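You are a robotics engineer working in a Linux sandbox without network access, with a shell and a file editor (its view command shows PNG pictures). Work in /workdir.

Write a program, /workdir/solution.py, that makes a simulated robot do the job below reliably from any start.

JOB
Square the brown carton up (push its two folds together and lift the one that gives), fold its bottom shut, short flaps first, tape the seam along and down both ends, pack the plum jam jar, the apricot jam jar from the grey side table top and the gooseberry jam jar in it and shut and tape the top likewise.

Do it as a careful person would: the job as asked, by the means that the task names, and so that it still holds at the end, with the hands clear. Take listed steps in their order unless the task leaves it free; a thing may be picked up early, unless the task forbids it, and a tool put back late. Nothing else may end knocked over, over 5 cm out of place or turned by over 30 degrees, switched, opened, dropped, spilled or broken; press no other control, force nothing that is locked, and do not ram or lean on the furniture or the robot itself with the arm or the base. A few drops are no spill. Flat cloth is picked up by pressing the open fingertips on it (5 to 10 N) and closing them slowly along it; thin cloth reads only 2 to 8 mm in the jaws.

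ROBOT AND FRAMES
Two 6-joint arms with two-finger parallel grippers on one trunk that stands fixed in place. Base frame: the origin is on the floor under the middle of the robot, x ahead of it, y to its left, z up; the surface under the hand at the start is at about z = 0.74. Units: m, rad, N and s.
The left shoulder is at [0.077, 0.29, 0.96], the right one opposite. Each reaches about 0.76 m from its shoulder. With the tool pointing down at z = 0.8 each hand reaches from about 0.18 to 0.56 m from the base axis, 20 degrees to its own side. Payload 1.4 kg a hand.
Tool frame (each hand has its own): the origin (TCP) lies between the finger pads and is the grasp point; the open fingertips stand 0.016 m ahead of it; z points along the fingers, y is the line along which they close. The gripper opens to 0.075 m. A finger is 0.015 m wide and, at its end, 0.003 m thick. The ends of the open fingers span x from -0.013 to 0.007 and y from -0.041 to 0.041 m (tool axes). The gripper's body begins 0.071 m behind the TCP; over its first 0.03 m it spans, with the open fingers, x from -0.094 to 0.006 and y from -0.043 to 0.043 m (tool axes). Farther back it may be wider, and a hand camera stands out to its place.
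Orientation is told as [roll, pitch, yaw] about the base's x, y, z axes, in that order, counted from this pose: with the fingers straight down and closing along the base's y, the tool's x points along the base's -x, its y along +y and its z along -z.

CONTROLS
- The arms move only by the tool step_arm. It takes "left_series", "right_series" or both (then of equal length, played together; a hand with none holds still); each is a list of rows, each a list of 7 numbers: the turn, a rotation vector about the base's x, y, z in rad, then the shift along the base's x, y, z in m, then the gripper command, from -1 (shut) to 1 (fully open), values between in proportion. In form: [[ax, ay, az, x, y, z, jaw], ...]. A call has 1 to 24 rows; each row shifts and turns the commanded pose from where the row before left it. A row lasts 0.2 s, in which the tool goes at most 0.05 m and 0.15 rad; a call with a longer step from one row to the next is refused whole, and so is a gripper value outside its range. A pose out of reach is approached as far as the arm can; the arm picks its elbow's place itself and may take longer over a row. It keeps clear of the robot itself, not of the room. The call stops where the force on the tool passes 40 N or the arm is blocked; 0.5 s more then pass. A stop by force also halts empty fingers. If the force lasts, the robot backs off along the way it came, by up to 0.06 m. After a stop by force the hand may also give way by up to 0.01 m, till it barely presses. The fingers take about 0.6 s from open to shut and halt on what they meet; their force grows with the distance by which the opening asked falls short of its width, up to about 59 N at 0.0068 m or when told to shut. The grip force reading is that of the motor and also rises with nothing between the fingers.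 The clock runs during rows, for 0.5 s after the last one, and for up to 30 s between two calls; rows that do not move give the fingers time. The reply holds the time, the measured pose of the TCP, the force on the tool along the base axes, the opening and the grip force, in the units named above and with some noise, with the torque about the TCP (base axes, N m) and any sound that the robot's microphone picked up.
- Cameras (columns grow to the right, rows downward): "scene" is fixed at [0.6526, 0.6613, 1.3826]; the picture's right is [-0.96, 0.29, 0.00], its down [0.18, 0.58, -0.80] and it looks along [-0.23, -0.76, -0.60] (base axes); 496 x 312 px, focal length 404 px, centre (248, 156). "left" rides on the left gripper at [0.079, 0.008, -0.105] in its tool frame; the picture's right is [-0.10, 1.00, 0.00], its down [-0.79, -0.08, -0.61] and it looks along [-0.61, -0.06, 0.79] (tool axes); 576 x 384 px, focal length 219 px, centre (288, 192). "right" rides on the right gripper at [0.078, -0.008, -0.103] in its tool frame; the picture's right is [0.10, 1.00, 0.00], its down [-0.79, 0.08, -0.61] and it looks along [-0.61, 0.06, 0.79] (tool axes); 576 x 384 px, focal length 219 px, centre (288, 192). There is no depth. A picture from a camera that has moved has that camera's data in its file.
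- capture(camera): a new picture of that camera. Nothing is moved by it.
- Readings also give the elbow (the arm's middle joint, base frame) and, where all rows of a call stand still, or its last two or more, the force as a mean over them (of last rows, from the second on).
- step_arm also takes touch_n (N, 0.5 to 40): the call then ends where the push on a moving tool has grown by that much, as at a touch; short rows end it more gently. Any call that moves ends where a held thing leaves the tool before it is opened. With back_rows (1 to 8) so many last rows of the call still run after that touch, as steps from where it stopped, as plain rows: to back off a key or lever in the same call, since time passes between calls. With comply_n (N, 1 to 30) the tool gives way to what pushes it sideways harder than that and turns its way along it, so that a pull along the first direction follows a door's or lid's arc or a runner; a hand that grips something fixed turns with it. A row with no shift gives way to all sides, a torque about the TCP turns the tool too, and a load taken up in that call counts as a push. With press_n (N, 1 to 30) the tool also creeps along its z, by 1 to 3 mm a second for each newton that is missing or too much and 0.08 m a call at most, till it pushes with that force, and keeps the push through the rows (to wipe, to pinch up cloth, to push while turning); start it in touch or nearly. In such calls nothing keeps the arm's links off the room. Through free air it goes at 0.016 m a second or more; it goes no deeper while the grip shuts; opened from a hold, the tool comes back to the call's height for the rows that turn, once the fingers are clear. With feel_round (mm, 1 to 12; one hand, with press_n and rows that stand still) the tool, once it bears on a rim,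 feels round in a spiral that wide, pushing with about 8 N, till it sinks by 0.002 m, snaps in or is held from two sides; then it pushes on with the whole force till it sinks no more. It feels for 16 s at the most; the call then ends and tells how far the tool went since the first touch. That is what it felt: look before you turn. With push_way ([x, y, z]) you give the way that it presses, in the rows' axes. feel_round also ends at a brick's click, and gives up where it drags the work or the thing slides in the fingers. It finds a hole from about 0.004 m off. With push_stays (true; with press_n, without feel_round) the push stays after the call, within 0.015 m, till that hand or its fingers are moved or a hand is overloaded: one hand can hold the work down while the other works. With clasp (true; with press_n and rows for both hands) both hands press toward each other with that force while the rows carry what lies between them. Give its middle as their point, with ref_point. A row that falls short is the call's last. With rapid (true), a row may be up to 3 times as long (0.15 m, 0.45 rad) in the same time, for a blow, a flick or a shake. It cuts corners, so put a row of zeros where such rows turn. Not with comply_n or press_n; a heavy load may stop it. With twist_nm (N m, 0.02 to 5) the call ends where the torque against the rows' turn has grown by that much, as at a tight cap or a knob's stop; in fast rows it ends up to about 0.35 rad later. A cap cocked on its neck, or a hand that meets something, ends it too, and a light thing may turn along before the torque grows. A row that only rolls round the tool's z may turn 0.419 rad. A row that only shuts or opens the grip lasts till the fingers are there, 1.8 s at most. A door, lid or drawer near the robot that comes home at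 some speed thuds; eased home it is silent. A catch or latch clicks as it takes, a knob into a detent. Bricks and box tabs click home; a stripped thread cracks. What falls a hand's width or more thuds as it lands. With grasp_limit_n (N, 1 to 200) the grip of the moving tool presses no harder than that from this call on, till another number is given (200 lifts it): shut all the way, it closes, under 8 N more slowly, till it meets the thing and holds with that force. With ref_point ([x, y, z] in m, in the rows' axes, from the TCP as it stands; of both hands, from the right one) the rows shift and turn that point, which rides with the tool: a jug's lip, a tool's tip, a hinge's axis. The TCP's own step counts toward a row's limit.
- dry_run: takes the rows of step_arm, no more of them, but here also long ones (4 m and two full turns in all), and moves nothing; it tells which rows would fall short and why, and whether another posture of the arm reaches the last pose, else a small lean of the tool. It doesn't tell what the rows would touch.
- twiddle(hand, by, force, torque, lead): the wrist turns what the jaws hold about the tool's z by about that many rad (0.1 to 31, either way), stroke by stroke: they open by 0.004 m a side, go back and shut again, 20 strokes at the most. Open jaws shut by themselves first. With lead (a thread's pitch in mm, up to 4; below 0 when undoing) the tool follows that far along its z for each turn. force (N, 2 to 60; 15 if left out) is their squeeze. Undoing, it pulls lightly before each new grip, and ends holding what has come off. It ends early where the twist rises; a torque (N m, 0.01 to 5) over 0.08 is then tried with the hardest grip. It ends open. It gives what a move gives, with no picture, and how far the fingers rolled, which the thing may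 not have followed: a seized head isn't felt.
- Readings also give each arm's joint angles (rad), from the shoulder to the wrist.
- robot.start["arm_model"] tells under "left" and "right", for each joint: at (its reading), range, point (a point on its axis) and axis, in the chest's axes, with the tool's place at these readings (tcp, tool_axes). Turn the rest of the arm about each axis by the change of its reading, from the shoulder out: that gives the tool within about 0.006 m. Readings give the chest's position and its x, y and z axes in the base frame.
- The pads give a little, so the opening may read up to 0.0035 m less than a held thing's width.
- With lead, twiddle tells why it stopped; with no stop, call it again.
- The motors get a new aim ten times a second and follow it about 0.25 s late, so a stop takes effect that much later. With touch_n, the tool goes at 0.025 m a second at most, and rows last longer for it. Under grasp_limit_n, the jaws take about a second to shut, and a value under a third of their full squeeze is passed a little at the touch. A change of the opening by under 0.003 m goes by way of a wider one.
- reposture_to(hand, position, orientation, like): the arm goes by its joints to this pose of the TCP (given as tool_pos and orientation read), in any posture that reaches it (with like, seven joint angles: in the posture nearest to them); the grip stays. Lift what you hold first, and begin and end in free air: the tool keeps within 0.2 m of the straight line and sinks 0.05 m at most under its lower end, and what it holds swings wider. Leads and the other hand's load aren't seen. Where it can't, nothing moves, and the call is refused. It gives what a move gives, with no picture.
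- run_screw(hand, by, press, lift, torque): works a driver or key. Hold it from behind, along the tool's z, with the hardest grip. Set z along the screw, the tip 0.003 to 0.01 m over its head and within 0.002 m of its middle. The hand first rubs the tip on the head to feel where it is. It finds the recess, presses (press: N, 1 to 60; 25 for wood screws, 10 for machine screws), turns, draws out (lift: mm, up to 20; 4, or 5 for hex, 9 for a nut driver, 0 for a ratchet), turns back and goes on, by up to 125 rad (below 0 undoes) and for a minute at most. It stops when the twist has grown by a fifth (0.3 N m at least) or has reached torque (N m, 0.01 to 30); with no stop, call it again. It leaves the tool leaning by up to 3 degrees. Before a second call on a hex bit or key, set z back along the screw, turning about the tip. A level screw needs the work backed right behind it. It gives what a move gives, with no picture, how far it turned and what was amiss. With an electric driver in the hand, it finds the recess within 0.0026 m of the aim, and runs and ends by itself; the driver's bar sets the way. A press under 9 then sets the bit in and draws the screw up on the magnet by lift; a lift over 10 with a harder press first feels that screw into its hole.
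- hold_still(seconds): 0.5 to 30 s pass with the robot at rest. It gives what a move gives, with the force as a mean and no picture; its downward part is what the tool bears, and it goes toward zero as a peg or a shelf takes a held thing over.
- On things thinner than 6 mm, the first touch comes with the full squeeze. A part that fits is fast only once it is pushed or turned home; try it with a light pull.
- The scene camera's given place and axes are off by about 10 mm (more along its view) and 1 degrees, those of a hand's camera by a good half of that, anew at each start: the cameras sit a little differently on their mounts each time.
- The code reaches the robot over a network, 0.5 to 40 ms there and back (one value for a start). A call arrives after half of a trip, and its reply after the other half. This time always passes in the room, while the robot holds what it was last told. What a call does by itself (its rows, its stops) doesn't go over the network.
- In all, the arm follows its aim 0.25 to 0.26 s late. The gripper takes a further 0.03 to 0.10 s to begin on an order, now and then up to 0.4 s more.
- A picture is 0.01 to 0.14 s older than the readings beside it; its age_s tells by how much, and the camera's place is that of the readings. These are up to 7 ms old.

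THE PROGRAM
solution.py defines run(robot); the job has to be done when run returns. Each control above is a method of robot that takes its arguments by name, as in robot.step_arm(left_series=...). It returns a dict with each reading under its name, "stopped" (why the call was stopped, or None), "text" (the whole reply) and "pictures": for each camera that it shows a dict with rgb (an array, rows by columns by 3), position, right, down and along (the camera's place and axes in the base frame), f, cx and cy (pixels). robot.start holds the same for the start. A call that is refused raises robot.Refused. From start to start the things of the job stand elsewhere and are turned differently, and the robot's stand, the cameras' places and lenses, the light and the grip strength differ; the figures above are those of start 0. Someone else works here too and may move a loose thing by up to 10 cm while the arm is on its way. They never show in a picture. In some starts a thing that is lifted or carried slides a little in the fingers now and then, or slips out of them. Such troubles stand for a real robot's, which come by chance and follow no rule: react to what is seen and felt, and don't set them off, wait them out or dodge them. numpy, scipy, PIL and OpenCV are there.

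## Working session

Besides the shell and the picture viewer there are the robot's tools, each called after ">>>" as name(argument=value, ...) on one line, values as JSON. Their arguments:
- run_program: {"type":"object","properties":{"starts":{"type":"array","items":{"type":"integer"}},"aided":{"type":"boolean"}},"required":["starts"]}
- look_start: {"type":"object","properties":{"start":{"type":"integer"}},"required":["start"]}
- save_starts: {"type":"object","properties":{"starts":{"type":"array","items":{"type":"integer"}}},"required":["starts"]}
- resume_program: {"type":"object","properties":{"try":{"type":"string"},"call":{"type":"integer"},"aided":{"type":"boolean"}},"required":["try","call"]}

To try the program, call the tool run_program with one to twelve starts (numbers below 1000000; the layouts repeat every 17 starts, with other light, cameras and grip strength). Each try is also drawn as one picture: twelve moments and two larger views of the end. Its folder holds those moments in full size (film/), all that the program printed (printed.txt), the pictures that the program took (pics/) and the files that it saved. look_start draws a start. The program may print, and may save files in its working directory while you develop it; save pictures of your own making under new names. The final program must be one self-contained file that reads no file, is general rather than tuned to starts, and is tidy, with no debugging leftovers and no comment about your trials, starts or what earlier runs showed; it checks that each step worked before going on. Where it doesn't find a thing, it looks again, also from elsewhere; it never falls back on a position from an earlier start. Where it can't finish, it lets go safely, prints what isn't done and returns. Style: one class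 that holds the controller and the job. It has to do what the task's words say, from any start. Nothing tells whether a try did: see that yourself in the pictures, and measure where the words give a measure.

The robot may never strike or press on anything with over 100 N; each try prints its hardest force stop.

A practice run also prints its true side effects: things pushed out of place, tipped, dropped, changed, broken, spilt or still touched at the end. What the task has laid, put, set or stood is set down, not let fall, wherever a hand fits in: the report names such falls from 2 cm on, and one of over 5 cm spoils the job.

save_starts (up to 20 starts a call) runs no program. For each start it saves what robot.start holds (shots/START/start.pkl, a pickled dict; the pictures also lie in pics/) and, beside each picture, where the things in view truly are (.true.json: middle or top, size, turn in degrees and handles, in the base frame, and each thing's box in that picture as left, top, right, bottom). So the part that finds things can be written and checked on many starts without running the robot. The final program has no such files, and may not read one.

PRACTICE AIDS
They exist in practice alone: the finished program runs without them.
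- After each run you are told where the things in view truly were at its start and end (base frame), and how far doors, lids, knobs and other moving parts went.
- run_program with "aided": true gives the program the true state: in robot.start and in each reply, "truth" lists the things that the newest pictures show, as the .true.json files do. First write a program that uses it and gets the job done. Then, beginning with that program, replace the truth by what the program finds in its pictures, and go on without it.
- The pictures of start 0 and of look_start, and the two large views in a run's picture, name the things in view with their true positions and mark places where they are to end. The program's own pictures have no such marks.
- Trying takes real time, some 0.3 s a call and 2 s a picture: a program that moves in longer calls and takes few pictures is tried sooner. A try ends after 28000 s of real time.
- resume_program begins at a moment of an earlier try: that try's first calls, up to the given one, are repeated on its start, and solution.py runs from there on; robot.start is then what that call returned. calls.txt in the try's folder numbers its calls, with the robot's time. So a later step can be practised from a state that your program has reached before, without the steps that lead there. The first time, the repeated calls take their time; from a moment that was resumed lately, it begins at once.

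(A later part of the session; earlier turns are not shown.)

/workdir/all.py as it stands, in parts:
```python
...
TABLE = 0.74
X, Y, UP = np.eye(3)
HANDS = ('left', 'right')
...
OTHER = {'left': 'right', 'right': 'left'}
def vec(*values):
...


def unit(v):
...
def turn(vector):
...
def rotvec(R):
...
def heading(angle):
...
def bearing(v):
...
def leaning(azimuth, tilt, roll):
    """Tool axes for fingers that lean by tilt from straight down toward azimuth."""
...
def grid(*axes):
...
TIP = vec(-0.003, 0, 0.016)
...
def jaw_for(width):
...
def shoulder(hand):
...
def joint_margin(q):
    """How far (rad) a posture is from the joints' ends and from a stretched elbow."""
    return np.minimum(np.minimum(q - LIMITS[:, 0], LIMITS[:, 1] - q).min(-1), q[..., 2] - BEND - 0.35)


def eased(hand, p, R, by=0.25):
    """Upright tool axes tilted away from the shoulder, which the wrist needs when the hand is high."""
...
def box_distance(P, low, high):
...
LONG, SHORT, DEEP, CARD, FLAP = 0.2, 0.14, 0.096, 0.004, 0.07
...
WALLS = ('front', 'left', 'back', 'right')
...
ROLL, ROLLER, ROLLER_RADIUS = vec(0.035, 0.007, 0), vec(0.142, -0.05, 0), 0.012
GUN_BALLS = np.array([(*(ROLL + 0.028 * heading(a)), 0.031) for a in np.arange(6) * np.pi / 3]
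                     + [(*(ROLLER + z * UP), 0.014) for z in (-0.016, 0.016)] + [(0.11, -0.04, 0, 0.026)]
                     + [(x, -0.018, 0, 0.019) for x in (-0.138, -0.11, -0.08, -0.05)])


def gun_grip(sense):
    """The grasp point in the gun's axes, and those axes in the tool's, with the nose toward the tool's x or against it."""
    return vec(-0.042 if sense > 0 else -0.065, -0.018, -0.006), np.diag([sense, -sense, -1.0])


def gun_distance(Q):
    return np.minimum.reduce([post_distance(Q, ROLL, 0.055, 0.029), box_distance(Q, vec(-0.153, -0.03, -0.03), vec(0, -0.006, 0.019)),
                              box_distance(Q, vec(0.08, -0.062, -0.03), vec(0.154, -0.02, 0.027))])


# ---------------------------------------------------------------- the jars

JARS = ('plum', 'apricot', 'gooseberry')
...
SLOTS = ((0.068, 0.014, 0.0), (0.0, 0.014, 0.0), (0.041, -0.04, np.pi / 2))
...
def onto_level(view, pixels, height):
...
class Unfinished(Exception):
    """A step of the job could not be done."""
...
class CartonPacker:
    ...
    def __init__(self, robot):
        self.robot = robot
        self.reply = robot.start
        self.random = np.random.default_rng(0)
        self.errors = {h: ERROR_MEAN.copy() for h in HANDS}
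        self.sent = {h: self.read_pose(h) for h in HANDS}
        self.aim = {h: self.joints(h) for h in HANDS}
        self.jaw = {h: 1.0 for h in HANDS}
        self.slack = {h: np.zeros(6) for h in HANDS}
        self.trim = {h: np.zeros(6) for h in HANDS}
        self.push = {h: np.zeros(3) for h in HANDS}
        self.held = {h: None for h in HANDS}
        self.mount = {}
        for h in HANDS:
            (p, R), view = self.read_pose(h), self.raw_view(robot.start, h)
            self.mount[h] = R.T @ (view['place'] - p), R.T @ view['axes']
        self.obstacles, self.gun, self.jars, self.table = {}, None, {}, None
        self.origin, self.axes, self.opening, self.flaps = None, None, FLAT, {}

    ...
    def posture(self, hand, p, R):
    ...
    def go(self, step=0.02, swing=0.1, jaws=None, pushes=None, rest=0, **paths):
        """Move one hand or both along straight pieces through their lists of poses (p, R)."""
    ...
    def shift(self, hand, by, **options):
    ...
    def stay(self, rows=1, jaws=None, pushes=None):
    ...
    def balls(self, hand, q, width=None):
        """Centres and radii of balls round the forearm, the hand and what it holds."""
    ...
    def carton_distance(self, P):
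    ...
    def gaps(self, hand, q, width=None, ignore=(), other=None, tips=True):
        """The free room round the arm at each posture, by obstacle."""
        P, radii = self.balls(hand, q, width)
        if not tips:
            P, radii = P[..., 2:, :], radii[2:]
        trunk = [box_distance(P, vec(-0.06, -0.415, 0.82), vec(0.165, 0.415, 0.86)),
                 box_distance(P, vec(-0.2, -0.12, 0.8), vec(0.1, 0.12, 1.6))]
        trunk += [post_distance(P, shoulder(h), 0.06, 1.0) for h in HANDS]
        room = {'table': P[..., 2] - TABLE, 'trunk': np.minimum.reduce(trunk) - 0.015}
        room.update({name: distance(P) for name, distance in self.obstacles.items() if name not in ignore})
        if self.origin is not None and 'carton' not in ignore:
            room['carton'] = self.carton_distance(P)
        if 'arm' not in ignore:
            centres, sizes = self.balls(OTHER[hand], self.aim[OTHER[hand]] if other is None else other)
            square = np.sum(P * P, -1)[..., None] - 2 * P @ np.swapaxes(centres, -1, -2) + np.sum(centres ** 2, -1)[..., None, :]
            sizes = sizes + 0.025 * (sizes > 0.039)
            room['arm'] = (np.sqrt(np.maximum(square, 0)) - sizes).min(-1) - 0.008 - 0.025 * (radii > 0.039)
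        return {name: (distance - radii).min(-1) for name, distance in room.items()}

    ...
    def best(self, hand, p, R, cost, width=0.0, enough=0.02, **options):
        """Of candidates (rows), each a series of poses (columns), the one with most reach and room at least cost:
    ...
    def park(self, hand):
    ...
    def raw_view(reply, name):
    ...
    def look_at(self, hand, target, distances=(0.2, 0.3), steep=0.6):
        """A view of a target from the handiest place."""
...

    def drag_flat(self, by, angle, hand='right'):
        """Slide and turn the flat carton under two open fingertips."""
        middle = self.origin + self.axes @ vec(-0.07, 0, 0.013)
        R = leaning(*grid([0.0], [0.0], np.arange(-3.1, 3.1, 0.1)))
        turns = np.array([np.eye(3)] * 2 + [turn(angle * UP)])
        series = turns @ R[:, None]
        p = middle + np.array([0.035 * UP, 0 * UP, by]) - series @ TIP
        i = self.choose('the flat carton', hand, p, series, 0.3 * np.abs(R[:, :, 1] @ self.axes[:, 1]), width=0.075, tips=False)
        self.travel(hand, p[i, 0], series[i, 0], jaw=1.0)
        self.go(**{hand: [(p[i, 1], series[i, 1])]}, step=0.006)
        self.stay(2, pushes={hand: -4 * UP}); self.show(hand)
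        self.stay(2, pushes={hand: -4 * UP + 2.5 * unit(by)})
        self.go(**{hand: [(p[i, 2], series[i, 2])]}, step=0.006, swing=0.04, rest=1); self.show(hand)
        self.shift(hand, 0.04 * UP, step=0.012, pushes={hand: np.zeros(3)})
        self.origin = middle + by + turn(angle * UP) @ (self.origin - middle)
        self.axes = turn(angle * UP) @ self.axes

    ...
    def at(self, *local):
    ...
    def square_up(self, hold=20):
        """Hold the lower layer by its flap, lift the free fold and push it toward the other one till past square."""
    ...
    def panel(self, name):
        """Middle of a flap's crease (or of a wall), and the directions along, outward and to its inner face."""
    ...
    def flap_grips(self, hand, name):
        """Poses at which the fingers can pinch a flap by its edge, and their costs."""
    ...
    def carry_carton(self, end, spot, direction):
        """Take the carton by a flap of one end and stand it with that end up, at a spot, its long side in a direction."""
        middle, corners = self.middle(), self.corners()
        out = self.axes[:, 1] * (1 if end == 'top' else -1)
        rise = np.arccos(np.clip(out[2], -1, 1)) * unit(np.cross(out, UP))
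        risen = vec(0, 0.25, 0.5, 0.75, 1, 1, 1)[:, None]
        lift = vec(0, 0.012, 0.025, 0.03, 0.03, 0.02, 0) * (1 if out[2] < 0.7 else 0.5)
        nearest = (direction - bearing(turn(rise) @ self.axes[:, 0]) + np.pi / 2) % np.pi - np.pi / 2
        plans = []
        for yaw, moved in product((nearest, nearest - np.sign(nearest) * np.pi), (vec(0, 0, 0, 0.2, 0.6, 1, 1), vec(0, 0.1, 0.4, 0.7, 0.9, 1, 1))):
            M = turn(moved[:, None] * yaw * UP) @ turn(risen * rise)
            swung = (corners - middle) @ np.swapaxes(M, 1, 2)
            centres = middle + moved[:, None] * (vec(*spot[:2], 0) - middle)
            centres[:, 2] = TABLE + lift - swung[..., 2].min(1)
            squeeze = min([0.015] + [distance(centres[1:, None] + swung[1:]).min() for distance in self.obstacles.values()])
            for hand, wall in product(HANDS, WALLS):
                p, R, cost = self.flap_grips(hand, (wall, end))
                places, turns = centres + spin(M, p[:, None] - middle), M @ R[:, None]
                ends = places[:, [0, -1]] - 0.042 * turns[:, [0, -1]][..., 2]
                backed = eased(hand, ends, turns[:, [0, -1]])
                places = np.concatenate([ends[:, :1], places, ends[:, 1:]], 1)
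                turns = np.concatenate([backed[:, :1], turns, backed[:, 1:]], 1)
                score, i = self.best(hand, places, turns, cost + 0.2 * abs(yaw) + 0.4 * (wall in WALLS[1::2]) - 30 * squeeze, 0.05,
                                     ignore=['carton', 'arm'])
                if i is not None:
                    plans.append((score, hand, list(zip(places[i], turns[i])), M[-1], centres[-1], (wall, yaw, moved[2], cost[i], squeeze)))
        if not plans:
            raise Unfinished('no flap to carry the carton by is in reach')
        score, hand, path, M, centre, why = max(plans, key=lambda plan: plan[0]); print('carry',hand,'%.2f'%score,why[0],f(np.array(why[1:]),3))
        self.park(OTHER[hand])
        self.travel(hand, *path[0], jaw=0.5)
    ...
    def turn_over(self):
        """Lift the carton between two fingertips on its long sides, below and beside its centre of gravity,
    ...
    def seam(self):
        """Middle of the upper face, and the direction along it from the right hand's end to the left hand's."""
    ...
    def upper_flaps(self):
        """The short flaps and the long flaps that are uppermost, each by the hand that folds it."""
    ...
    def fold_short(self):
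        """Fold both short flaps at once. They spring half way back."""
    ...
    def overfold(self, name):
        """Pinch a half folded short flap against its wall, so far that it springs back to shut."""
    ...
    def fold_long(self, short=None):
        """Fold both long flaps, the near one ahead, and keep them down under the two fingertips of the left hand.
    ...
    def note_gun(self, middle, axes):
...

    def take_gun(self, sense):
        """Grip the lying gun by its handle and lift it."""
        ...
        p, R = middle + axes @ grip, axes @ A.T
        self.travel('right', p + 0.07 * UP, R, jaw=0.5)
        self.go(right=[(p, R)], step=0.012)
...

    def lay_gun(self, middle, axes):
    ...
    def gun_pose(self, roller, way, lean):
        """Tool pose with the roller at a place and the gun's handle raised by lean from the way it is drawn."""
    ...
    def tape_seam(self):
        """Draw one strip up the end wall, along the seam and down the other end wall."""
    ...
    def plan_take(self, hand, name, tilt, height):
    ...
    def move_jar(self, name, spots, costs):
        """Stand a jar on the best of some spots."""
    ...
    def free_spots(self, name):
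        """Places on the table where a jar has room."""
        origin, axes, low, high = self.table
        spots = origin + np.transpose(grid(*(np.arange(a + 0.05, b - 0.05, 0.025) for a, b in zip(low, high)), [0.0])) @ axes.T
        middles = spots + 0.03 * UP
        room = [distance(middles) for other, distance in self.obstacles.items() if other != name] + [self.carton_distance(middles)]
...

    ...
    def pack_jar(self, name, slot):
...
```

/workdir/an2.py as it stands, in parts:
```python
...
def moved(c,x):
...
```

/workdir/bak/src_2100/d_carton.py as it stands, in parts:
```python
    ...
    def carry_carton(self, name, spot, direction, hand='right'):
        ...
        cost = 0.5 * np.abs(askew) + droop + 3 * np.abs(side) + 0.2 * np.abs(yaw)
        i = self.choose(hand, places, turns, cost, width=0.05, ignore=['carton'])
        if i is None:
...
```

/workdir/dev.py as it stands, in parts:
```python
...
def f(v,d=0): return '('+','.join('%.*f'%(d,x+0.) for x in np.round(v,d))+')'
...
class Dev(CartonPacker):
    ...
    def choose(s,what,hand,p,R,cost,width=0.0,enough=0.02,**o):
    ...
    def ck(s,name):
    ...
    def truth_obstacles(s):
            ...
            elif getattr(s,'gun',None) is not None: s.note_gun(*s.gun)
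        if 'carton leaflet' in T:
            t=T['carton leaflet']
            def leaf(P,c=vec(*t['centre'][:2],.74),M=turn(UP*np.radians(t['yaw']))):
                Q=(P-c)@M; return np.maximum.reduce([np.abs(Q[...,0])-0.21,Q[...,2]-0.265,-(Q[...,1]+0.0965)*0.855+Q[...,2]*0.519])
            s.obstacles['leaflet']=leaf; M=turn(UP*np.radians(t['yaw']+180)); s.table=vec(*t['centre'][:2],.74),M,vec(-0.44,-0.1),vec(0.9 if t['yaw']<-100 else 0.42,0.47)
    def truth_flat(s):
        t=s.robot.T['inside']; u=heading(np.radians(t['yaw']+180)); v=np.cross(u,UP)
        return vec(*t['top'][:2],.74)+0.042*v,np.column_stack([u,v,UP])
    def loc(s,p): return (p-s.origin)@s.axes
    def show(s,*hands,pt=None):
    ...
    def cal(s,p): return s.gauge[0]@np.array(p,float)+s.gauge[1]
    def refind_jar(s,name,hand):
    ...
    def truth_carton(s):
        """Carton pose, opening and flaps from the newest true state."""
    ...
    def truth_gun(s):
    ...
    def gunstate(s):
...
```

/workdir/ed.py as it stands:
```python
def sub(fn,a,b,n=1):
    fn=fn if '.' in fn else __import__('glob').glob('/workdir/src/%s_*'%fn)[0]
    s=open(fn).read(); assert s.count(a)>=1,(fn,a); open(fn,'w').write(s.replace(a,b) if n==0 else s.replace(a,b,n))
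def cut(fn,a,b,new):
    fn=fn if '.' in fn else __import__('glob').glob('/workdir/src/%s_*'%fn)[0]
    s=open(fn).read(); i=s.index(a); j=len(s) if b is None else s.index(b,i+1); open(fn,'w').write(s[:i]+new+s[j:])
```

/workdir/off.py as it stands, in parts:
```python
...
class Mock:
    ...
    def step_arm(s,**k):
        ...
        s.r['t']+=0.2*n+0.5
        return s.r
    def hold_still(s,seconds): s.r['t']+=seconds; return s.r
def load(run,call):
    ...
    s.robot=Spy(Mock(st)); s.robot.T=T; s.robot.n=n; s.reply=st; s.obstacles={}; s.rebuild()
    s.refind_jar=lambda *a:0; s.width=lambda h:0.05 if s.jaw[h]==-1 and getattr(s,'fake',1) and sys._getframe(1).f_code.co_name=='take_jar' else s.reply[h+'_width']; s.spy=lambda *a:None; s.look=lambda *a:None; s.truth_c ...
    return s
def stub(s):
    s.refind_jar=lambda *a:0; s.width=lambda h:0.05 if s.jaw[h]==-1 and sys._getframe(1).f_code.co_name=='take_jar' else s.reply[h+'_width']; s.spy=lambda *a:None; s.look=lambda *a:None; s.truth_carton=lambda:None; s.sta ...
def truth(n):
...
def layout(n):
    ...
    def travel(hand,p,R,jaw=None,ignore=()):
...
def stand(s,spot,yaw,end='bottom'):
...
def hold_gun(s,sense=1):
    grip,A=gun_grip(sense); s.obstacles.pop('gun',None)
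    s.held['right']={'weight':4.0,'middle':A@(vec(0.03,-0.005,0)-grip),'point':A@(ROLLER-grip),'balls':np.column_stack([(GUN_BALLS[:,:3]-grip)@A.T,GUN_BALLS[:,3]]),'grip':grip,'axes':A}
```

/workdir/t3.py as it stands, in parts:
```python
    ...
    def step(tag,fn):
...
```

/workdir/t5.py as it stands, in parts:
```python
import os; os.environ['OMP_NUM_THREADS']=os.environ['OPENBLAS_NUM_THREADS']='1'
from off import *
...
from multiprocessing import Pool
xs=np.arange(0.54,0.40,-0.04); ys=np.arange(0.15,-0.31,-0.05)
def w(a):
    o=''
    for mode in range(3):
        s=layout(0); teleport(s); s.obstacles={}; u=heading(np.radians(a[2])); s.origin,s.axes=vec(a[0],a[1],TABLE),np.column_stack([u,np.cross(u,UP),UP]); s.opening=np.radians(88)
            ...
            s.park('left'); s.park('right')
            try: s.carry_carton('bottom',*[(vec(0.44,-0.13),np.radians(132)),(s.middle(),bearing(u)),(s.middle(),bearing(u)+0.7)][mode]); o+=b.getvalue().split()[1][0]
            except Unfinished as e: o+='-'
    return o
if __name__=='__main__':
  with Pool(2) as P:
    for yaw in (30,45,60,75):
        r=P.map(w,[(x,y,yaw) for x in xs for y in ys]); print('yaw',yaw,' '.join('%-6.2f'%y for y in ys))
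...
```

```bash
cd /workdir && cat > e1.py <<'EOF'
from ed import *
cut('c',"    def drag_flat(",None,'''    def drag(self, what, point, by, angle, force, width):
        """Slide a thing and turn it about a point on its top, under two fingertips."""
        R = leaning(*grid(np.arange(-np.pi, np.pi, 0.15), (0.0, 0.25, 0.5), [0.0]))
        share = vec(0, 0, 0.5, 1, 1)[:, None]
        turns = turn(share * angle * UP) @ R[:, None]
        p = point + share * by + vec(0.035, 0, 0, 0, 0.035)[:, None] * UP - turns @ TIP
        plans = {h: self.best(h, p, turns, 3 * (1 + R[:, 2, 2]), width, tips=False, ignore=[what, 'arm']) for h in HANDS}
        hand = max(plans, key=lambda h: plans[h][0])
        if plans[hand][1] is None:
            raise Unfinished(f'the {what} is out of reach')
        path = list(zip(p[plans[hand][1]], turns[plans[hand][1]])); print('drag',what,hand,f(by,3),'%.2f'%angle,'score %.2f'%plans[hand][0])
        self.park(OTHER[hand])
        self.travel(hand, *path[0], jaw=jaw_for(width))
        self.go(**{hand: path[1:2]}, step=0.006)
        self.stay(2, pushes={hand: -force * UP}); self.show(hand)
        self.stay(2, pushes={hand: force * (0.4 * unit(by) - UP)})
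        self.go(**{hand: path[2:4]}, step=0.006, swing=0.04, rest=1); self.show(hand)
        self.stay(2, pushes={hand: np.zeros(3)})
        self.go(**{hand: path[4:]}, step=0.012)
''')
sub('c',"self.obstacles, self.gun, self.jars, self.table = {}, None, {}, None","self.obstacles, self.gun, self.jars, self.strip, self.station = {}, None, {}, None, None")
sub('d',"""                backed = eased(hand, ends, turns[:, [0, -1]])
""","""                backed = eased(hand, ends, turns[:, [0, -1]])
                backed[:, 0], turns[:, 0] = (turn(ahead * unit(rise)) @ a[:, 0] for a in (backed, turns))
""")
sub('d',"""            for hand, wall in product(HANDS, WALLS):
                p, R, cost = self.flap_grips(hand, (wall, end))
""","""            for hand, (wall, ahead) in product(HANDS, holds):
                p, R, cost = self.flap_grips(hand, (wall, end))
""")
sub('d',"""        plans = []
        for yaw, moved in""","""        holds = [(wall, 0.0) for wall in WALLS]
        if abs(out[2]) < 0.5:
            holds += product([max(WALLS, key=lambda wall: self.panel(wall)[0][2])], (0.15, 0.3, 0.45, 0.6))
        plans = []
        for yaw, moved in""")
sub('d',"0.4 * (wall in WALLS[1::2]) - 30 * squeeze, 0.05,\n","0.4 * (wall in WALLS[1::2])\n                                     + 2 * ahead - 30 * squeeze, 0.05,")
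sub('d',"0.05,                                     ignore=","0.05, ignore=")
sub('d',"(wall, yaw, moved[2], cost[i], squeeze)","(wall, ahead, yaw, moved[2], cost[i], squeeze)")
sub('b',"""# ---------------------------------------------------------------- the jars
""","""# ---------------------------------------------------------------- the leaflet

# Its axes: x along its foot, y away from the robot, z up, from the middle of its foot.
LEAFLET_WIDTH, LEAFLET_RISE = 0.42, vec(0, 0.161, 0.265)


def leaflet_distance(Q):
    \"\"\"Distance from the leaflet with its stand, and from the wall behind.\"\"\"
    board = np.maximum.reduce([np.abs(Q[..., 0]) - LEAFLET_WIDTH / 2, Q[..., 2] - LEAFLET_RISE[2], Q @ unit(np.cross(X, LEAFLET_RISE))])
    return np.minimum(board, 0.2 - Q[..., 1])


# ---------------------------------------------------------------- the jars
""")
cut('f',"    def take_gun(","        self.travel('right', p + 0.07","""    def gun_grips(self, middles, axes):
        \"\"\"Poses over and round the handle of a gun that lies in any number of ways.\"\"\"
        return (middles + axes @ GUN_GRIP)[:, None] + vec(0.07, 0)[:, None] * UP, (axes @ GUN_IN_TOOL)[:, None]

    def ready_gun(self):
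        \"\"\"Drag the gun by its roll till it lies out of the way, with its handle handy.\"\"\"
        for _ in range(4):
            self.refind_gun()
            middle, axes = self.gun
            roll, outline = middle + axes @ ROLL, (GUN_BALLS[:, :3] - ROLL) @ axes.T
            x, y, angle = grid(np.arange(-0.15, 0.16, 0.03), np.arange(-0.15, 0.16, 0.03), np.arange(-1.95, 2, 0.15))
            by = np.column_stack([x, y, 0 * x])
            share = np.linspace(0.2, 1, 5)[:, None, None]
            swept = (roll + share * by)[:, :, None] + outline @ np.swapaxes(turn(share * angle[:, None] * UP), -1, -2)
            room = np.min([distance(swept) for name, distance in self.obstacles.items() if name != 'gun'], 0) - GUN_BALLS[:, 3]
            apart = (self.carton_distance(swept) - GUN_BALLS[:, 3]).min(2)
            cost = 3 * np.hypot(x, y) + 0.15 * np.abs(angle) + 10 * np.maximum(0.16 - apart[-1], 0)
            cost += 9 * ((room.min((0, 2)) < 0.015) | (apart.min(0) < 0.02) | (self.inside_strip(roll + by) < 0.04))
            cost -= 0.5 * (np.hypot(x, y) + np.abs(angle) < 0.01)
            turned = turn(angle[:, None] * UP) @ axes
            i = self.choose('the tape gun', 'right', *self.gun_grips(roll + by - turned @ ROLL, turned), cost, 0.056, ignore=['gun', 'arm'])
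            if np.hypot(x[i], y[i]) + abs(angle[i]) < 0.01:
                return
            self.drag('gun', roll + 0.027 * UP, by[i], angle[i], 12.0, 0.056)
            self.note_gun(roll + by[i] - turned[i] @ ROLL, turned[i])
        raise Unfinished('the tape gun could not be turned to hand')

    def take_gun(self):
        \"\"\"Grip the lying gun by its handle and lift it.\"\"\"
        middle, axes = self.gun
        grip, A = GUN_GRIP, GUN_IN_TOOL
        p, R = middle + axes @ grip, axes @ A.T
""")
cut('b',"def gun_grip(","def gun_distance","")
sub('b',"for x in (-0.138, -0.11, -0.08, -0.05)])\n","for x in (-0.138, -0.11, -0.08, -0.05)])\nGUN_GRIP, GUN_IN_TOOL = vec(-0.042, -0.018, -0.006), np.diag([1.0, -1, -1])\n")
sub('g',"""        origin, axes, low, high = self.table
        spots = origin + np.transpose(grid(*(np.arange(a + 0.05, b - 0.05, 0.025) for a, b in zip(low, high)), [0.0])) @ axes.T
""","""        origin, axes, low, high = self.strip
        spots = origin + np.transpose(grid(*(np.arange(a + 0.04, b - 0.03, 0.025) for a, b in zip(low, high)), [0.0])) @ axes.T
""")
open('src/h_layout.py','w').write('''
    # ------------------------------------------------------------ making room

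    def note_leaflet(self, foot, axes):
        self.leaflet = foot, axes
        self.obstacles['leaflet'] = lambda P: leaflet_distance((P - foot) @ axes)

    def flat_outline(self):
        return self.origin + np.transpose(grid(np.linspace(-0.24, 0.1, 5), np.linspace(-0.118, 0.118, 3), [0.01])) @ self.axes.T

    def note_strip(self):
        """The part of the table that is sure to be there: where the things lie, up to the leaflet's foot."""
        foot, axes = self.leaflet
        things = (np.vstack([self.flat_outline(), *self.jars.values(), self.gun[0]]) - foot) @ axes
        left = np.sign((shoulder('left') - foot) @ axes[:, 0])
        ends = things[:, 0].min() - (0.07 if left > 0 else 0.25), things[:, 0].max() + (0.25 if left > 0 else 0.07)
        self.strip = foot, axes, vec(ends[0], things[:, 1].min() - 0.01), vec(ends[1], 0.03)

    def inside_strip(self, P):
        foot, axes, low, high = self.strip
        return -box_distance(((P - foot) @ axes)[..., :2], low, high)

    def plan_station(self):
        """Where both hands can work on the standing carton: at the right arm's best reach, its seam toward the left
        shoulder, well on the table and with room for the gun before the leaflet."""
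        angles = np.radians(np.arange(15, 43))
        spots = (shoulder('right') + 0.42 * np.array([heading(a) for a in angles])) * (1, 1, 0) + TABLE * UP
        ways = unit((shoulder('left') - spots) * (1, 1, 0))
        inside = self.inside_strip(spots + LONG / 2 * ways)
        room = self.obstacles['leaflet'](spots - 0.25 * ways + 0.16 * UP)
        i = np.argmin(np.abs(angles - 0.5) + 10 * np.maximum(0.015 - inside, 0) + 10 * np.maximum(0.04 - room, 0))
        self.station = spots[i], bearing(ways[i]); print('station',np.degrees(angles[i]),f(spots[i],3),'inside %.3f room %.3f'%(inside[i],room[i]))

    def plan_flat(self):
        """The shift and turn that bring the flat carton far enough from the trunk to be squared and stood up."""
        x, y, angle = grid(np.arange(-0.1, 0.31, 0.01), np.arange(-0.2, 0.21, 0.01), np.arange(-0.4, 0.41, 0.1))
        by = np.column_stack([x, y, 0 * x])
        place = self.origin + by
        outline = place[:, None] + (self.flat_outline() - self.origin) @ np.swapaxes(turn(angle[:, None] * UP), 1, 2)
        room = np.minimum(self.obstacles['leaflet'](outline) - 0.03, self.obstacles['gun'](outline) - 0.01).min(1)
        beyond = np.max([np.linalg.norm((place - shoulder(h))[:, :2], axis=1) for h in HANDS], 0) - 0.7
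        cost = (np.hypot(x, y) + 0.15 * np.abs(angle) + 4 * np.maximum(0.485 - place[:, 0], 0) + 4 * np.maximum(beyond, 0)
                + 20 * np.maximum(-room, 0) + 20 * np.maximum(-self.inside_strip(outline).min(1), 0))
        return by[cost.argmin()], angle[cost.argmin()]

    def clear_jars(self, by, angle):
        """Stand the jars aside that are where the carton will be dragged, squared or worked on."""
        places = [(self.origin + share * by, turn(share * angle * UP) @ self.axes) for share in (0, 0.5, 1)]
        zones = [(*place, vec(-0.24, -0.118), vec(0.1, 0.118)) for place in places[:2]]
        zones += [(*places[2], vec(-0.32, -0.14), vec(0.17, 0.14))]
        zones += [(self.station[0], turn(self.station[1] * UP), vec(-0.25, -0.19), vec(0.25, 0.15))]

        def room(P):
            return np.min([box_distance(((P - origin) @ axes)[..., :2], low, high) for origin, axes, low, high in zones], 0)

        def clear(name):
            spots = self.free_spots(name)
            spots = spots[room(spots) > 0.05]
            tight = np.min([distance(spots + 0.03 * UP) for other, distance in self.obstacles.items() if other != name], 0)
            self.move_jar(name, spots, 3 * np.linalg.norm(spots - self.jars[name], axis=1) - 10 * np.minimum(tight, 0.075))

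        for _ in range(12):
            in_way = [name for name in JARS if room(self.jars[name]) < 0.03]
            if not in_way:
                return
            name = max(in_way, key=lambda name: max(self.plan_take(h, name, tilt, 0.043)[0] for h in HANDS for tilt in (0, 0.4, 0.9)))
            self.attempt(lambda: clear(name), name)
        raise Unfinished('the jars could not be cleared away')

    def place_flat(self):
        for _ in range(4):
            by, angle = self.plan_flat()
            self.clear_jars(by, angle)
            if np.linalg.norm(by) + 0.2 * abs(angle) < 0.025:
                return
            point, M = self.at(0.02, 0, 0.01), turn(angle * UP)
            self.drag('carton', point, by + M @ (point - self.origin) + self.origin - point, angle, 4.0, 0.075)
            self.origin, self.axes = self.origin + by, M @ self.axes
            self.refind_flat()
        raise Unfinished('the flat carton could not be dragged into reach')
''')
open('src/k_job.py','w').write('''
    # ------------------------------------------------------------ the job

    def attempt(self, step, name):
        """Do a step with a jar. If it slips or has been moved, look for it. Tells whether the step was done."""
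        try:
            step()
            return True
        except Slipped as slip:
            print(slip)
            hand = next((h for h in HANDS if self.held[h]), None)
            if hand:
                self.held[hand] = None
                self.shift(hand, 0.04 * UP, jaws={hand: 1.0})
            self.refind_jar(name, hand or 'right')
            return False

    def stand_at_station(self, end):
        for _ in range(4):
            self.refind_carton()
            upright = self.axes[2, 1] * (1 if end == 'top' else -1) > 0.9
            askew = (bearing(self.axes[:, 0]) - self.station[1] + np.pi / 2) % np.pi - np.pi / 2
            if upright and np.linalg.norm((self.middle() - self.station[0])[:2]) < 0.012 and abs(askew) < 0.06:
                return
            self.carry_carton(end, *self.station)
        raise Unfinished(f'the carton could not be stood {end} up')

    def shut_and_tape(self, packed):
        self.fold_short()
        self.refind_carton(); self.ck('short')
        short = self.upper_flaps()[0]
        for hand in ('right',) if packed else ('right', 'left'):
            self.park('left')
            self.overfold(short[hand])
            self.refind_carton()
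        self.ready_gun(); self.ck('overfolded')
        self.fold_long(short['left'] if packed else None); self.ck('long')
        resting = self.gun
        self.take_gun()
        self.tape_seam()
        self.lay_gun(*resting)
        self.refind_carton(); self.ck('taped')

    def work(self, stage=0):
        if stage < 1:
            self.note_strip()
            self.plan_station()
            self.place_flat(); self.ck('placed')
        if stage < 2:
            self.square_up(); self.ck('squared')
        if stage < 3:
            self.stand_at_station('bottom'); self.ck('standing')
        if stage < 4:
            self.shut_and_tape(False)
        if stage < 5:
            self.turn_over()
            self.stand_at_station('top'); self.ck('flipped')
        if stage < 6:
            for name, slot in zip(JARS, SLOTS):
                if not any(self.attempt(lambda: self.pack_jar(name, slot), name) for _ in range(5)):
                    raise Unfinished(f'the {name} jar could not be packed')
            self.refind_carton(); self.ck('packed')
        self.shut_and_tape(True)
        for hand in HANDS:
            self.park(hand)
''')
cut('dev.py',"        if 'carton leaflet' in T:","    def truth_flat","""        if 'carton leaflet' in T:
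            t=T['carton leaflet']; M=s.gauge[0]@turn(UP*np.radians(t['yaw'])); p=s.cal(vec(*t['centre'][:2],.74)); s.note_leaflet(p-0.0965*M[:,1],M)
    def refind_gun(s):
        s.look_at('right',s.gun[0]); s.note_gun(*s.truth_gun()); s.gunstate()
    def refind_flat(s):
        s.look_at('right',s.at(-0.07,0,0)); o,a=s.truth_flat(); o,a=s.cal(o),s.gauge[0]@a; print('     flat',f((o-s.origin)*1000),f(rotvec(a@s.axes.T)*57.3,1)); s.origin,s.axes=o,a
    def refind_carton(s):
        s.look_at('right',s.middle(),(0.24,0.34)); s.truth_carton()
""")
sub('off.py',"def stub(s):\n    ","def stub(s):\n    s.refind_gun=s.refind_flat=s.refind_carton=lambda:None; ")
sub('off.py',"grip,A=gun_grip(sense)","grip,A=GUN_GRIP,GUN_IN_TOOL")
cut('off.py',"    s.refind_jar=lambda *a:0; s.width=lambda h:0.05 if s.jaw[h]==-1 and getattr","    return s","    stub(s)\n")
EOF
python3 e1.py && cat > t8.py <<'EOF'
import os; os.environ['OMP_NUM_THREADS']=os.environ['OPENBLAS_NUM_THREADS']='1'
from off import *
import io,contextlib,traceback
from multiprocessing import Pool
def w(n):
    s=layout(n); b=io.StringIO(); t=time.time(); s.ck=lambda k:print('CK',k)
    with contextlib.redirect_stdout(b):
        try: s.park('left'); s.park('right'); s.work(); r='done'
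        except Exception as e: r='FAIL '+repr(e)+' '+' '.join(x.name for x in traceback.extract_tb(sys.exc_info()[2])[1:])
    open('/tmp/mock%d.txt'%n,'w').write(b.getvalue()); L=b.getvalue().split('\n')
    return '== %d %s cpu %.0f robot %.0f\n'%(n,r,time.time()-t,s.reply['t'])+('\n'.join('   '+l[:220] for l in L if l.startswith(('station','move','drag','carry','  no','   no','   best'))) if V else '')
V='-v' in sys.argv
if __name__=='__main__':
  with Pool(2) as P:
    for r in P.imap(w,[int(a) for a in sys.argv[1:] if a!='-v'] or range(17)): print(r.rstrip(),flush=True)
EOF
time python3 t8.py -v 0 3
```

```text
== 0 done cpu 29 robot 783
   station 28.0 (0.431,-0.103,0.740) inside 0.020 room 0.083
   move apricot left 0.7 (0.568,0.063,0.740) (0.598,0.107,0.740) 3.58
   move gooseberry left 1.05 (0.657,-0.061,0.740) (0.686,0.018,0.740) 2.03
   drag carton right (0.060,0.000,0.000) -0.00 score 1.60
   carry left 1.04 back (0.150,1.529,0.400,0.400,0.015)
   drag gun right (0.000,-0.030,0.000) -0.90 score 1.60
   move plum left 0.9 (0.693,0.174,0.740) (0.368,-0.300,0.740) 3.32
   move apricot left 0.9 (0.598,0.107,0.740) (0.368,-0.300,0.740) 3.42
   move gooseberry left 1.05 (0.686,0.018,0.740) (0.368,-0.300,0.740) 2.43
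== 3 done cpu 22 robot 786
   station 14.999999999999998 (0.466,-0.191,0.740) inside -0.022 room 0.095
   move plum right 0.9 (0.672,-0.165,0.740) (0.659,-0.015,0.740) 3.20
   move apricot right 0.9 (0.735,-0.262,0.740) (0.200,-0.510,0.740) 0.99
   drag carton right (0.060,0.050,0.000) -0.00 score 1.60
   carry right 1.14 back (0.150,-1.666,0.000,0.200,0.015)
   drag gun right (-0.030,0.000,0.000) 0.75 score 1.60
   move plum right 0.9 (0.659,-0.015,0.740) (0.465,-0.422,0.740) 3.68
   move gooseberry right 1.05 (0.721,-0.091,0.740) (0.465,-0.422,0.740) 2.26
real	0m30.510s
user	0m51.145s
sys	0m0.884s
```

```bash
cd /workdir && time python3 t8.py -v 1 2 4 5 6 7 8 9 10 11 12 13 14 15 16 | sed 's/,0.740)/)/g; s/,0.000)/)/g'
```

```text
== 1 done cpu 28 robot 819
   station 23.0 (0.447,-0.136) inside 0.015 room 0.096
   move plum right 0.9 (0.668,-0.147) (0.630,0.047) 3.06
   move apricot left 0.9 (0.592,-0.074) (0.683,0.135) 3.00
   move gooseberry right 1.05 (0.632,-0.249) (0.701,-0.059) 1.79
   drag carton right (0.050,0.000) -0.00 score 1.60
   carry left 1.00 back (0.150,1.476,0.400,0.450,0.015)
   drag gun right (0.000,0.000) 0.90 score 1.60
   move plum right 0.9 (0.630,0.047) (0.435,-0.360) 3.65
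   move apricot left 0.9 (0.683,0.135) (0.347,-0.307) 3.27
   move gooseberry right 1.05 (0.701,-0.059) (0.435,-0.360) 2.22
== 2 FAIL Unfinished('the free fold is out of reach') work square_up choose cpu 2 robot 35
   station 29.000000000000004 (0.427,-0.096) inside 0.108 room 0.160
   move plum left 0.0 (0.383,0.275) (0.434,0.345) 3.69
   drag carton left (-0.006,0.000) 0.30 score 1.60
     no choice right feasible per column [1335 1354 1355 1349 1348 1330 1312 1319 1321 1293 1246 1197 1163 1135] all 738 of 2912
      best room {'gun': '(23,-1,10,17,28,45,65,98,130,160,187,210,225,236)', 'arm': '(111,107,94,93,94,94,88,68,48,31,16,4,-1,1)'}
== 4 FAIL Unfinished('the right arm finds no free way') work shut_and_tape lay_gun travel cpu 16 robot 359
   station 33.0 (0.412,-0.071) inside 0.078 room 0.042
   move apricot left 0.9 (0.555,-0.027) (0.609,0.172) 3.06
   move gooseberry left 0.4 (0.508,0.049) (0.522,0.227) 3.29
   drag carton right (0.120,0.010) -0.00 score 1.51
   carry left 0.88 back (0.150,1.492,0.400,0.350,0.015)
   drag gun right (0.000,0.000) 0.75 score 1.60
      no route right (0.302,0.053,1.052) (1.18,-0.13,2.48,-0.80,1.99,-0.54) {'trunk': -17, 'carton': -20, 'arm': 34}
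      no route right (0.154,-0.489,0.813) (-1.32,-0.03,2.58,0.59,1.57,1.77) {'trunk': 7, 'leaflet': 23}
== 5 FAIL Unfinished('a long wall is out of reach') work turn_over choose cpu 12 robot 417
   station 20.0 (0.455,-0.156) inside 0.017 room 0.060
   move plum right 0.9 (0.542,-0.253) (0.609,0.041) 2.77
   move apricot left 0.9 (0.470,-0.180) (0.660,0.131) 2.59
   move gooseberry right 0.9 (0.606,-0.074) (0.681,-0.028) 2.91
   drag carton right (0.170,0.100) -0.00 score 1.60
   carry left 0.92 back (0.000,1.464,0.400,0.450,0.015)
   drag gun right (0.000,0.000) 0.45 score 1.60
     no choice left feasible per column [65 77 76 80 48 21 19 13] all 13 of 884
      best room {'table': '(0,0,156,140,135,109,76,76)'}
== 6 FAIL Unfinished('the right arm finds no free way') work shut_and_tape lay_gun travel cpu 19 robot 391
   station 38.0 (0.391,-0.041) inside 0.040 room 0.042
   move plum left 0.4 (0.366,-0.002) (0.573,0.227) 2.90
   move gooseberry left 0.7 (0.486,-0.129) (0.646,0.159) 2.69
   move apricot left 1.05 (0.605,-0.090) (0.719,0.091) 1.81
   drag carton right (0.230,0.150) -0.00 score 1.29
   carry left 0.91 back (0.150,1.520,0.400,0.350,0.015)
   drag gun right (0.000,0.000) 0.45 score 1.60
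      no route right (0.281,0.081,1.052) (1.27,-0.06,2.41,-0.81,2.08,-0.54) {'trunk': -39, 'carton': -21, 'arm': 33}
      no route right (0.067,-0.546,0.813) (-1.72,0.11,2.42,0.60,1.57,1.67) {'leaflet': 36}
== 7 FAIL Unfinished('the right arm finds no free way') work shut_and_tape lay_gun travel cpu 20 robot 389
   station 29.000000000000004 (0.427,-0.096) inside 0.034 room 0.047
   move plum left 0.4 (0.462,-0.049) (0.572,0.181) 3.03
   move apricot left 0.7 (0.545,0.088) (0.607,0.075) 3.55
   move gooseberry right 1.05 (0.664,-0.063) (0.678,0.004) 2.25
   drag carton right (0.130,0.040) -0.00 score 1.60
   carry left 1.04 back (0.150,1.533,0.400,0.400,0.015)
   drag gun right (0.000,0.000) 0.60 score 1.60
      no route right (0.318,0.031,1.052) (1.10,-0.18,2.52,-0.79,1.92,-0.54) {'trunk': -6, 'carton': -19, 'arm': 34}
      no route right (0.119,-0.510,0.813) (-1.50,0.00,2.54,0.59,1.57,1.72) {'trunk': 9, 'leaflet': 27}
== 8 FAIL Unfinished('a long wall is out of reach') work turn_over choose cpu 10 robot 411
   station 19.0 (0.457,-0.163) inside 0.015 room 0.074
   move plum right 0.9 (0.544,-0.103) (0.645,-0.011) 3.27
   move apricot right 0.9 (0.622,-0.168) (0.592,0.077) 2.34
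   move gooseberry left 0.7 (0.511,0.038) (0.663,0.148) 3.11
   drag carton right (0.060,0.000) -0.00 score 1.60
   carry right 0.96 back (0.150,-1.648,0.000,0.340,0.015)
   drag gun right (0.000,0.000) -1.35 score 1.60
     no choice left feasible per column [61 71 73 77 45 18 16 12] all 12 of 883
      best room {'table': '(0,0,156,140,135,109,76,76)'}
== 9 FAIL Unfinished('the apricot jar is out of reach') work <genexpr> attempt <lambda> pack_jar move_jar cpu 15 robot 433
   station 17.0 (0.462,-0.177) inside 0.015 room 0.063
   move plum right 0.9 (0.600,-0.095) (0.659,-0.016) 3.38
   carry left 0.91 back (0.150,1.485,0.400,0.540,0.015)
   drag gun right (-0.030,0.000) 0.90 score 1.60
   move plum right 0.9 (0.659,-0.016) (0.394,-0.387) 3.67
== 10 FAIL Unfinished('a long wall is out of reach') work turn_over choose cpu 17 robot 412
   station 14.999999999999998 (0.466,-0.191) inside -0.022 room 0.095
   move plum right 0.9 (0.648,-0.273) (0.622,0.018) 2.80
   move apricot right 0.9 (0.618,-0.100) (0.693,-0.088) 3.42
   move gooseberry right 1.05 (0.745,-0.190) (0.198,-0.512) 0.25
   drag carton right (0.060,0.050) -0.00 score 1.60
   carry right 1.14 back (0.150,-1.666,0.000,0.200,0.015)
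   drag gun right (-0.030,0.000) 0.75 score 1.60
     no choice left feasible per column [39 51 54 57 25  7  6  4] all 4 of 877
      best room {'table': '(-28,-28,128,112,107,81,48,48)'}
== 11 done cpu 38 robot 794
   station 29.000000000000004 (0.427,-0.096) inside 0.084 room 0.054
   move plum left 0.7 (0.580,0.004) (0.602,0.171) 3.19
   move gooseberry left 0.4 (0.541,0.090) (0.494,0.199) 3.47
   drag carton right (0.040,0.060) -0.00 score 1.60
   carry right 0.72 back (0.150,-1.207,0.000,0.350,0.015)
   drag gun right (0.000,0.000) -0.75 score 1.60
   move plum left 0.9 (0.602,0.171) (0.368,-0.288) 3.49
   move apricot left 0.9 (0.694,0.144) (0.368,-0.288) 3.59
   move gooseberry left 0.9 (0.494,0.199) (0.368,-0.288) 3.62
== 12 FAIL Unfinished('the right arm finds no free way') work shut_and_tape lay_gun travel cpu 21 robot 387
   station 29.999999999999996 (0.424,-0.090) inside 0.090 room 0.041
   move plum left 0.4 (0.463,0.022) (0.527,0.160) 3.37
   move apricot left 0.9 (0.606,-0.069) (0.671,0.021) 3.20
   move gooseberry left 0.7 (0.460,-0.079) (0.616,0.109) 2.89
   drag carton right (0.150,0.070) -0.00 score 1.60
   carry right 0.85 back (0.000,-1.379,0.000,0.390,0.015)
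   drag gun right (0.000,0.000) 0.75 score 1.22
      no route right (0.314,0.036,1.052) (1.12,-0.17,2.51,-0.80,1.94,-0.54) {'trunk': -9, 'carton': -20, 'arm': 34}
      no route right (0.084,-0.492,0.813) (-1.67,-0.04,2.59,0.59,1.57,1.40) {'trunk': -23, 'leaflet': 34}
== 13 FAIL Unfinished('the right arm finds no free way') work shut_and_tape lay_gun travel cpu 17 robot 394
   station 23.0 (0.447,-0.136) inside 0.014 room 0.139
   move plum left 0.9 (0.520,-0.158) (0.627,0.042) 3.00
   move apricot right 1.05 (0.651,-0.068) (0.697,-0.028) 2.27
   move gooseberry right 1.05 (0.761,-0.177) (0.609,0.131) 0.60
   drag carton right (0.070,0.030) -0.00 score 1.60
   carry right 1.06 back (0.150,-1.316,0.000,0.350,0.015)
   drag gun right (-0.030,0.000) 0.60 score 1.60
      no route right (0.339,-0.005,1.052) (0.97,-0.26,2.58,-0.77,1.81,-0.54) {'trunk': 14, 'carton': -18, 'arm': 33}
      no route right (0.149,-0.609,0.813) (-1.43,0.36,2.09,0.68,1.57,1.66) {}
== 14 FAIL Unfinished('a long wall is out of reach') work turn_over choose cpu 15 robot 381
   station 17.0 (0.462,-0.177) inside 0.015 room 0.063
   move apricot left 0.9 (0.463,-0.077) (0.663,0.130) 2.82
   drag carton right (0.060,0.000) -0.00 score 1.60
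   carry right 0.96 back (0.150,-1.657,0.000,0.340,0.015)
   drag gun right (-0.030,0.000) 0.75 score 1.60
     no choice left feasible per column [49 61 64 66 36 12 11  7] all 7 of 880
      best room {'plum': '(-7,9,114,99,89,75,53,45)'}
== 15 FAIL Unfinished('the gooseberry jar is out of reach') work place_flat clear_jars attempt <lambda> clear move_jar cpu 1 robot 40
   station 29.000000000000004 (0.427,-0.096) inside 0.020 room 0.047
   move plum left 0.9 (0.575,-0.079) (0.673,0.050) 3.20
   move apricot left 0.4 (0.416,0.033,0.741) (0.567,0.156) 3.25
== 16 FAIL Unfinished('the apricot jar is out of reach') work place_flat clear_jars attempt <lambda> clear move_jar cpu 1 robot 50
   station 22.0 (0.449,-0.143) inside 0.014 room 0.069
   move plum right 0.9 (0.561,-0.167) (0.578,0.080) 2.94
   move gooseberry left 0.7 (0.557,-0.038) (0.625,0.171) 3.08
real	1m58.707s
user	3m48.949s
sys	0m2.209s
```

```bash
cd /workdir && cat > t7.py <<'EOF'
from off import *
for n in range(17):
    s=layout(n); o=''
    for k,p in s.jars.items():
        sc=max((s.plan_take(h,k,t,ht)[0],h[0],t) for h in HANDS for t,ht in ((0,.045),(0.4,.043),(0.7,.04),(0.9,.04),(1.05,.043),(1.2,0.045),(1.35,0.05)))
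        o+=' | %s %s l%.2f r%.2f leaf %.2f: %.1f %s %.2f'%(k[:3],f(p[:2],2),*[np.linalg.norm((p-shoulder(h))[:2]) for h in HANDS],s.obstacles['leaflet'](p+0.03*UP),*sc)
    print(n,o)
for n in (0,1,4,9):
    s=layout(n); v=s.raw_view(s.robot.start,'scene')
    for px in {0:[(447,127),(428,124),(466,129)],1:[],4:[(441,127),(420,124),(462,130)],9:[]}[n]: print(n,f(onto_level(v,np.array(px),0.86),3))
EOF
python3 t7.py
```

```text
0  | plu (0.69,0.17) l0.65 r0.79 leaf 0.24: 1.6 l 0.90 | apr (0.57,0.06) l0.56 r0.62 leaf 0.25: 1.6 r 0.90 | goo (0.66,-0.06) l0.70 r0.64 leaf 0.12: 1.6 r 0.90
1  | plu (0.67,-0.15) l0.75 r0.63 leaf 0.10: 1.6 r 0.90 | apr (0.59,-0.07) l0.65 r0.58 leaf 0.19: 1.6 r 0.90 | goo (0.63,-0.25) l0.79 r0.57 leaf 0.06: 1.6 r 0.70
2  | plu (0.38,0.28) l0.32 r0.66 leaf 0.18: 1.6 r 0.90 | apr (0.59,0.38) l0.54 r0.87 leaf 0.08: 1.6 l 0.90 | goo (0.34,0.40) l0.30 r0.76 leaf 0.20: 1.6 l 0.70
3  | plu (0.67,-0.16) l0.77 r0.63 leaf 0.13: 1.6 r 0.90 | apr (0.74,-0.26) l0.88 r0.68 leaf 0.10: 1.3 r 0.90 | goo (0.72,-0.09) l0.77 r0.69 leaf 0.21: 1.0 r 1.05
4  | plu (0.70,0.10) l0.67 r0.75 leaf 0.23: 1.6 l 0.90 | apr (0.56,-0.03) l0.59 r0.57 leaf 0.13: 1.6 r 0.70 | goo (0.51,0.05) l0.51 r0.57 leaf 0.21: 1.6 r 0.90
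5  | plu (0.54,-0.25) l0.73 r0.48 leaf 0.09: 1.6 r 0.90 | apr (0.47,-0.18) l0.63 r0.43 leaf 0.18: 1.6 r 0.90 | goo (0.61,-0.07) l0.66 r0.59 leaf 0.21: 1.6 l 0.90
6  | plu (0.37,0.00) l0.43 r0.43 leaf 0.23: 1.6 r 0.90 | apr (0.60,-0.09) l0.67 r0.58 leaf 0.14: 1.5 l 0.90 | goo (0.49,-0.13) l0.60 r0.46 leaf 0.08: 1.6 r 0.90
7  | plu (0.46,-0.05) l0.53 r0.47 leaf 0.20: 1.6 r 0.90 | apr (0.55,0.09) l0.53 r0.62 leaf 0.23: 1.6 l 0.90 | goo (0.66,-0.06) l0.70 r0.65 leaf 0.14: 1.6 r 0.90
8  | plu (0.54,-0.10) l0.63 r0.52 leaf 0.20: 1.6 r 0.90 | apr (0.62,-0.17) l0.73 r0.58 leaf 0.12: 1.6 r 0.70 | goo (0.51,0.04) l0.52 r0.56 leaf 0.31: 1.6 r 0.90
9  | plu (0.60,-0.10) l0.67 r0.58 leaf 0.17: 1.6 r 0.90 | apr (0.77,-0.18) l0.86 r0.72 leaf 0.09: -inf r 1.35 | goo (0.72,-0.09) l0.77 r0.69 leaf 0.11: 0.8 r 1.05
10  | plu (0.65,-0.27) l0.82 r0.59 leaf 0.08: 1.6 r 0.90 | apr (0.62,-0.10) l0.69 r0.59 leaf 0.20: 1.6 r 0.90 | goo (0.74,-0.19) l0.84 r0.69 leaf 0.16: 1.1 r 1.05
11  | plu (0.58,0.00) l0.60 r0.60 leaf 0.16: 1.6 r 0.90 | apr (0.69,0.14) l0.65 r0.77 leaf 0.16: 1.6 l 0.90 | goo (0.54,0.09) l0.52 r0.62 leaf 0.23: 1.6 r 0.90
12  | plu (0.46,0.02) l0.49 r0.52 leaf 0.23: 1.6 r 0.70 | apr (0.61,-0.07) l0.66 r0.59 leaf 0.09: 1.6 r 0.70 | goo (0.46,-0.08) l0.55 r0.46 leaf 0.17: 1.6 r 0.90
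13  | plu (0.52,-0.16) l0.65 r0.48 leaf 0.23: 1.6 r 0.90 | apr (0.65,-0.07) l0.70 r0.63 leaf 0.20: 1.5 r 0.90 | goo (0.76,-0.18) l0.85 r0.71 leaf 0.18: 0.6 r 1.05
14  | plu (0.65,0.02) l0.65 r0.67 leaf 0.22: 1.6 l 0.90 | apr (0.46,-0.08) l0.55 r0.46 leaf 0.27: 1.6 r 0.70 | goo (0.74,-0.07) l0.77 r0.71 leaf 0.19: -inf r 1.35
15  | plu (0.57,-0.08) l0.64 r0.56 leaf 0.11: 1.6 l 0.90 | apr (0.42,0.03) l0.45 r0.49 leaf 0.28: 1.6 r 0.90 | goo (0.63,-0.14) l0.72 r0.59 leaf 0.06: 1.5 r 0.70
16  | plu (0.56,-0.17) l0.68 r0.52 leaf 0.13: 1.6 r 0.90 | apr (0.78,-0.21) l0.88 r0.73 leaf 0.14: -inf r 1.35 | goo (0.56,-0.04) l0.60 r0.56 leaf 0.20: 1.6 r 0.90
0 (-0.035,0.026,0.860)
0 (0.000,0.002,0.860)
0 (-0.072,0.047,0.860)
4 (-0.072,-0.016,0.860)
4 (-0.033,-0.043,0.860)
4 (-0.110,0.010,0.860)
```

```bash
cd /workdir && cat > e1.py <<'EOF'
from ed import *
sub('c',"vec(0.1, 0.12, 1.6)","vec(0.03, 0.12, 1.6)")
sub('a',"q[..., 2] - BEND - 0.35","q[..., 2] - BEND - 0.22")
EOF
python3 e1.py; cat > t7.py <<'EOF'
from off import *
s=layout(0); stand(s,(0.43,-0.1),np.radians(132),'bottom'); s.flaps.update({(w,'bottom'):np.pi/2 for w in WALLS}); hold_gun(s); top,way=s.seam()
q=s.posture('right',*s.gun_pose(top+(0.104+0.052)*way-0.03*UP,way,np.radians(59))); P,r=s.balls('right',q,0.022); d=s.carton_distance(P)-r; i=d.argmin(); print(i,len(d),d[i],r[i],(P[i]-top)@np.column_stack([way,np.cross(way,UP),UP]))
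q=s.posture('right',*s.gun_pose(top+(0.104+0.012)*way-0.055*UP,way,np.radians(47))); P,r=s.balls('right',q,0.022); d=s.carton_distance(P)-r; print(f(d*1000))
EOF
python3 t7.py; sed -i 's/for mode in range(3)/for mode in range(1)/; s/o+=b.getvalue().split()\[1\]\[0\]/o+=b.getvalue().split()[1][0]+b.getvalue().split("(")[1][1:4]/; s/(30,45,60,75)/(30,45,77)/; s/np.arange(0.54,0.40,-0.04)/np.arange(0.5,0.40,-0.02)/' t5.py; python3 t5.py
```

```text
38 50 0.03403573771951458 0.026 [ 0.1639 -0.      0.0026]
(148,150,149,166,148,146,177,201,225,146,184,223,152,168,150,149,179,203,227,150,188,226,143,221,166,173,184,58,106,140,19,40,66,74,60,33,-1,-3,0,231,203,173,143,398,352,308,265,225,190,177)
yaw 30 0.15   0.10   0.05   -0.00  -0.05  -0.10  -0.15  -0.20  -0.25  -0.30 
   0.50 l.30   r.15   r.15   r.15   r.15   r.15   r.15   l.00   r.15   r.15  
   0.48 l.60   r.15   r.15   r.15   r.15   r.00   r.15   r.15   r.15   l.00  
   0.46 -      r.15   r.15   r.15   r.00   r.00   r.00   l.00   l.00   l.00  
   0.44 -      r.15   r.30   r.30   r.30   r.30   r.30   l.00   l.00   l.00  
   0.42 -      r.60   r.30   r.30   r.30   r.30   r.30   l.15   l.00   l.00  
yaw 45 0.15   0.10   0.05   -0.00  -0.05  -0.10  -0.15  -0.20  -0.25  -0.30 
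   0.50 r.15   r.15   r.15   r.15   r.15   l.15   r.15   r.15   r.15   l.00  
   0.48 r.30   r.30   r.15   r.15   r.15   l.15   r.15   r.15   r.15   l.00  
   0.46 r.30   r.30   r.30   r.30   r.15   l.15   l.15   l.15   r.15   l.00  
   0.44 r.45   r.30   r.30   r.30   r.30   l.15   l.15   r.15   l.15   l.00  
   0.42 r.60   r.30   r.30   r.30   r.30   r.30   r.30   r.30   l.15   l.15  
yaw 77 0.15   0.10   0.05   -0.00  -0.05  -0.10  -0.15  -0.20  -0.25  -0.30 
   0.50 r.30   r.30   r.30   r.30   r.30   r.30   l.30   l.15   l.15   l.00  
   0.48 r.30   r.30   r.30   r.30   r.30   r.30   l.30   l.30   l.15   l.15  
   0.46 r.30   r.30   r.30   r.30   r.30   r.30   l.30   l.30   l.30   l.15  
   0.44 r.45   r.45   r.45   r.45   r.30   r.30   r.30   l.30   l.30   l.30  
   0.42 r.60   r.60   r.60   r.60   l.45   l.45   l.45   l.45   l.45   l.45  
```

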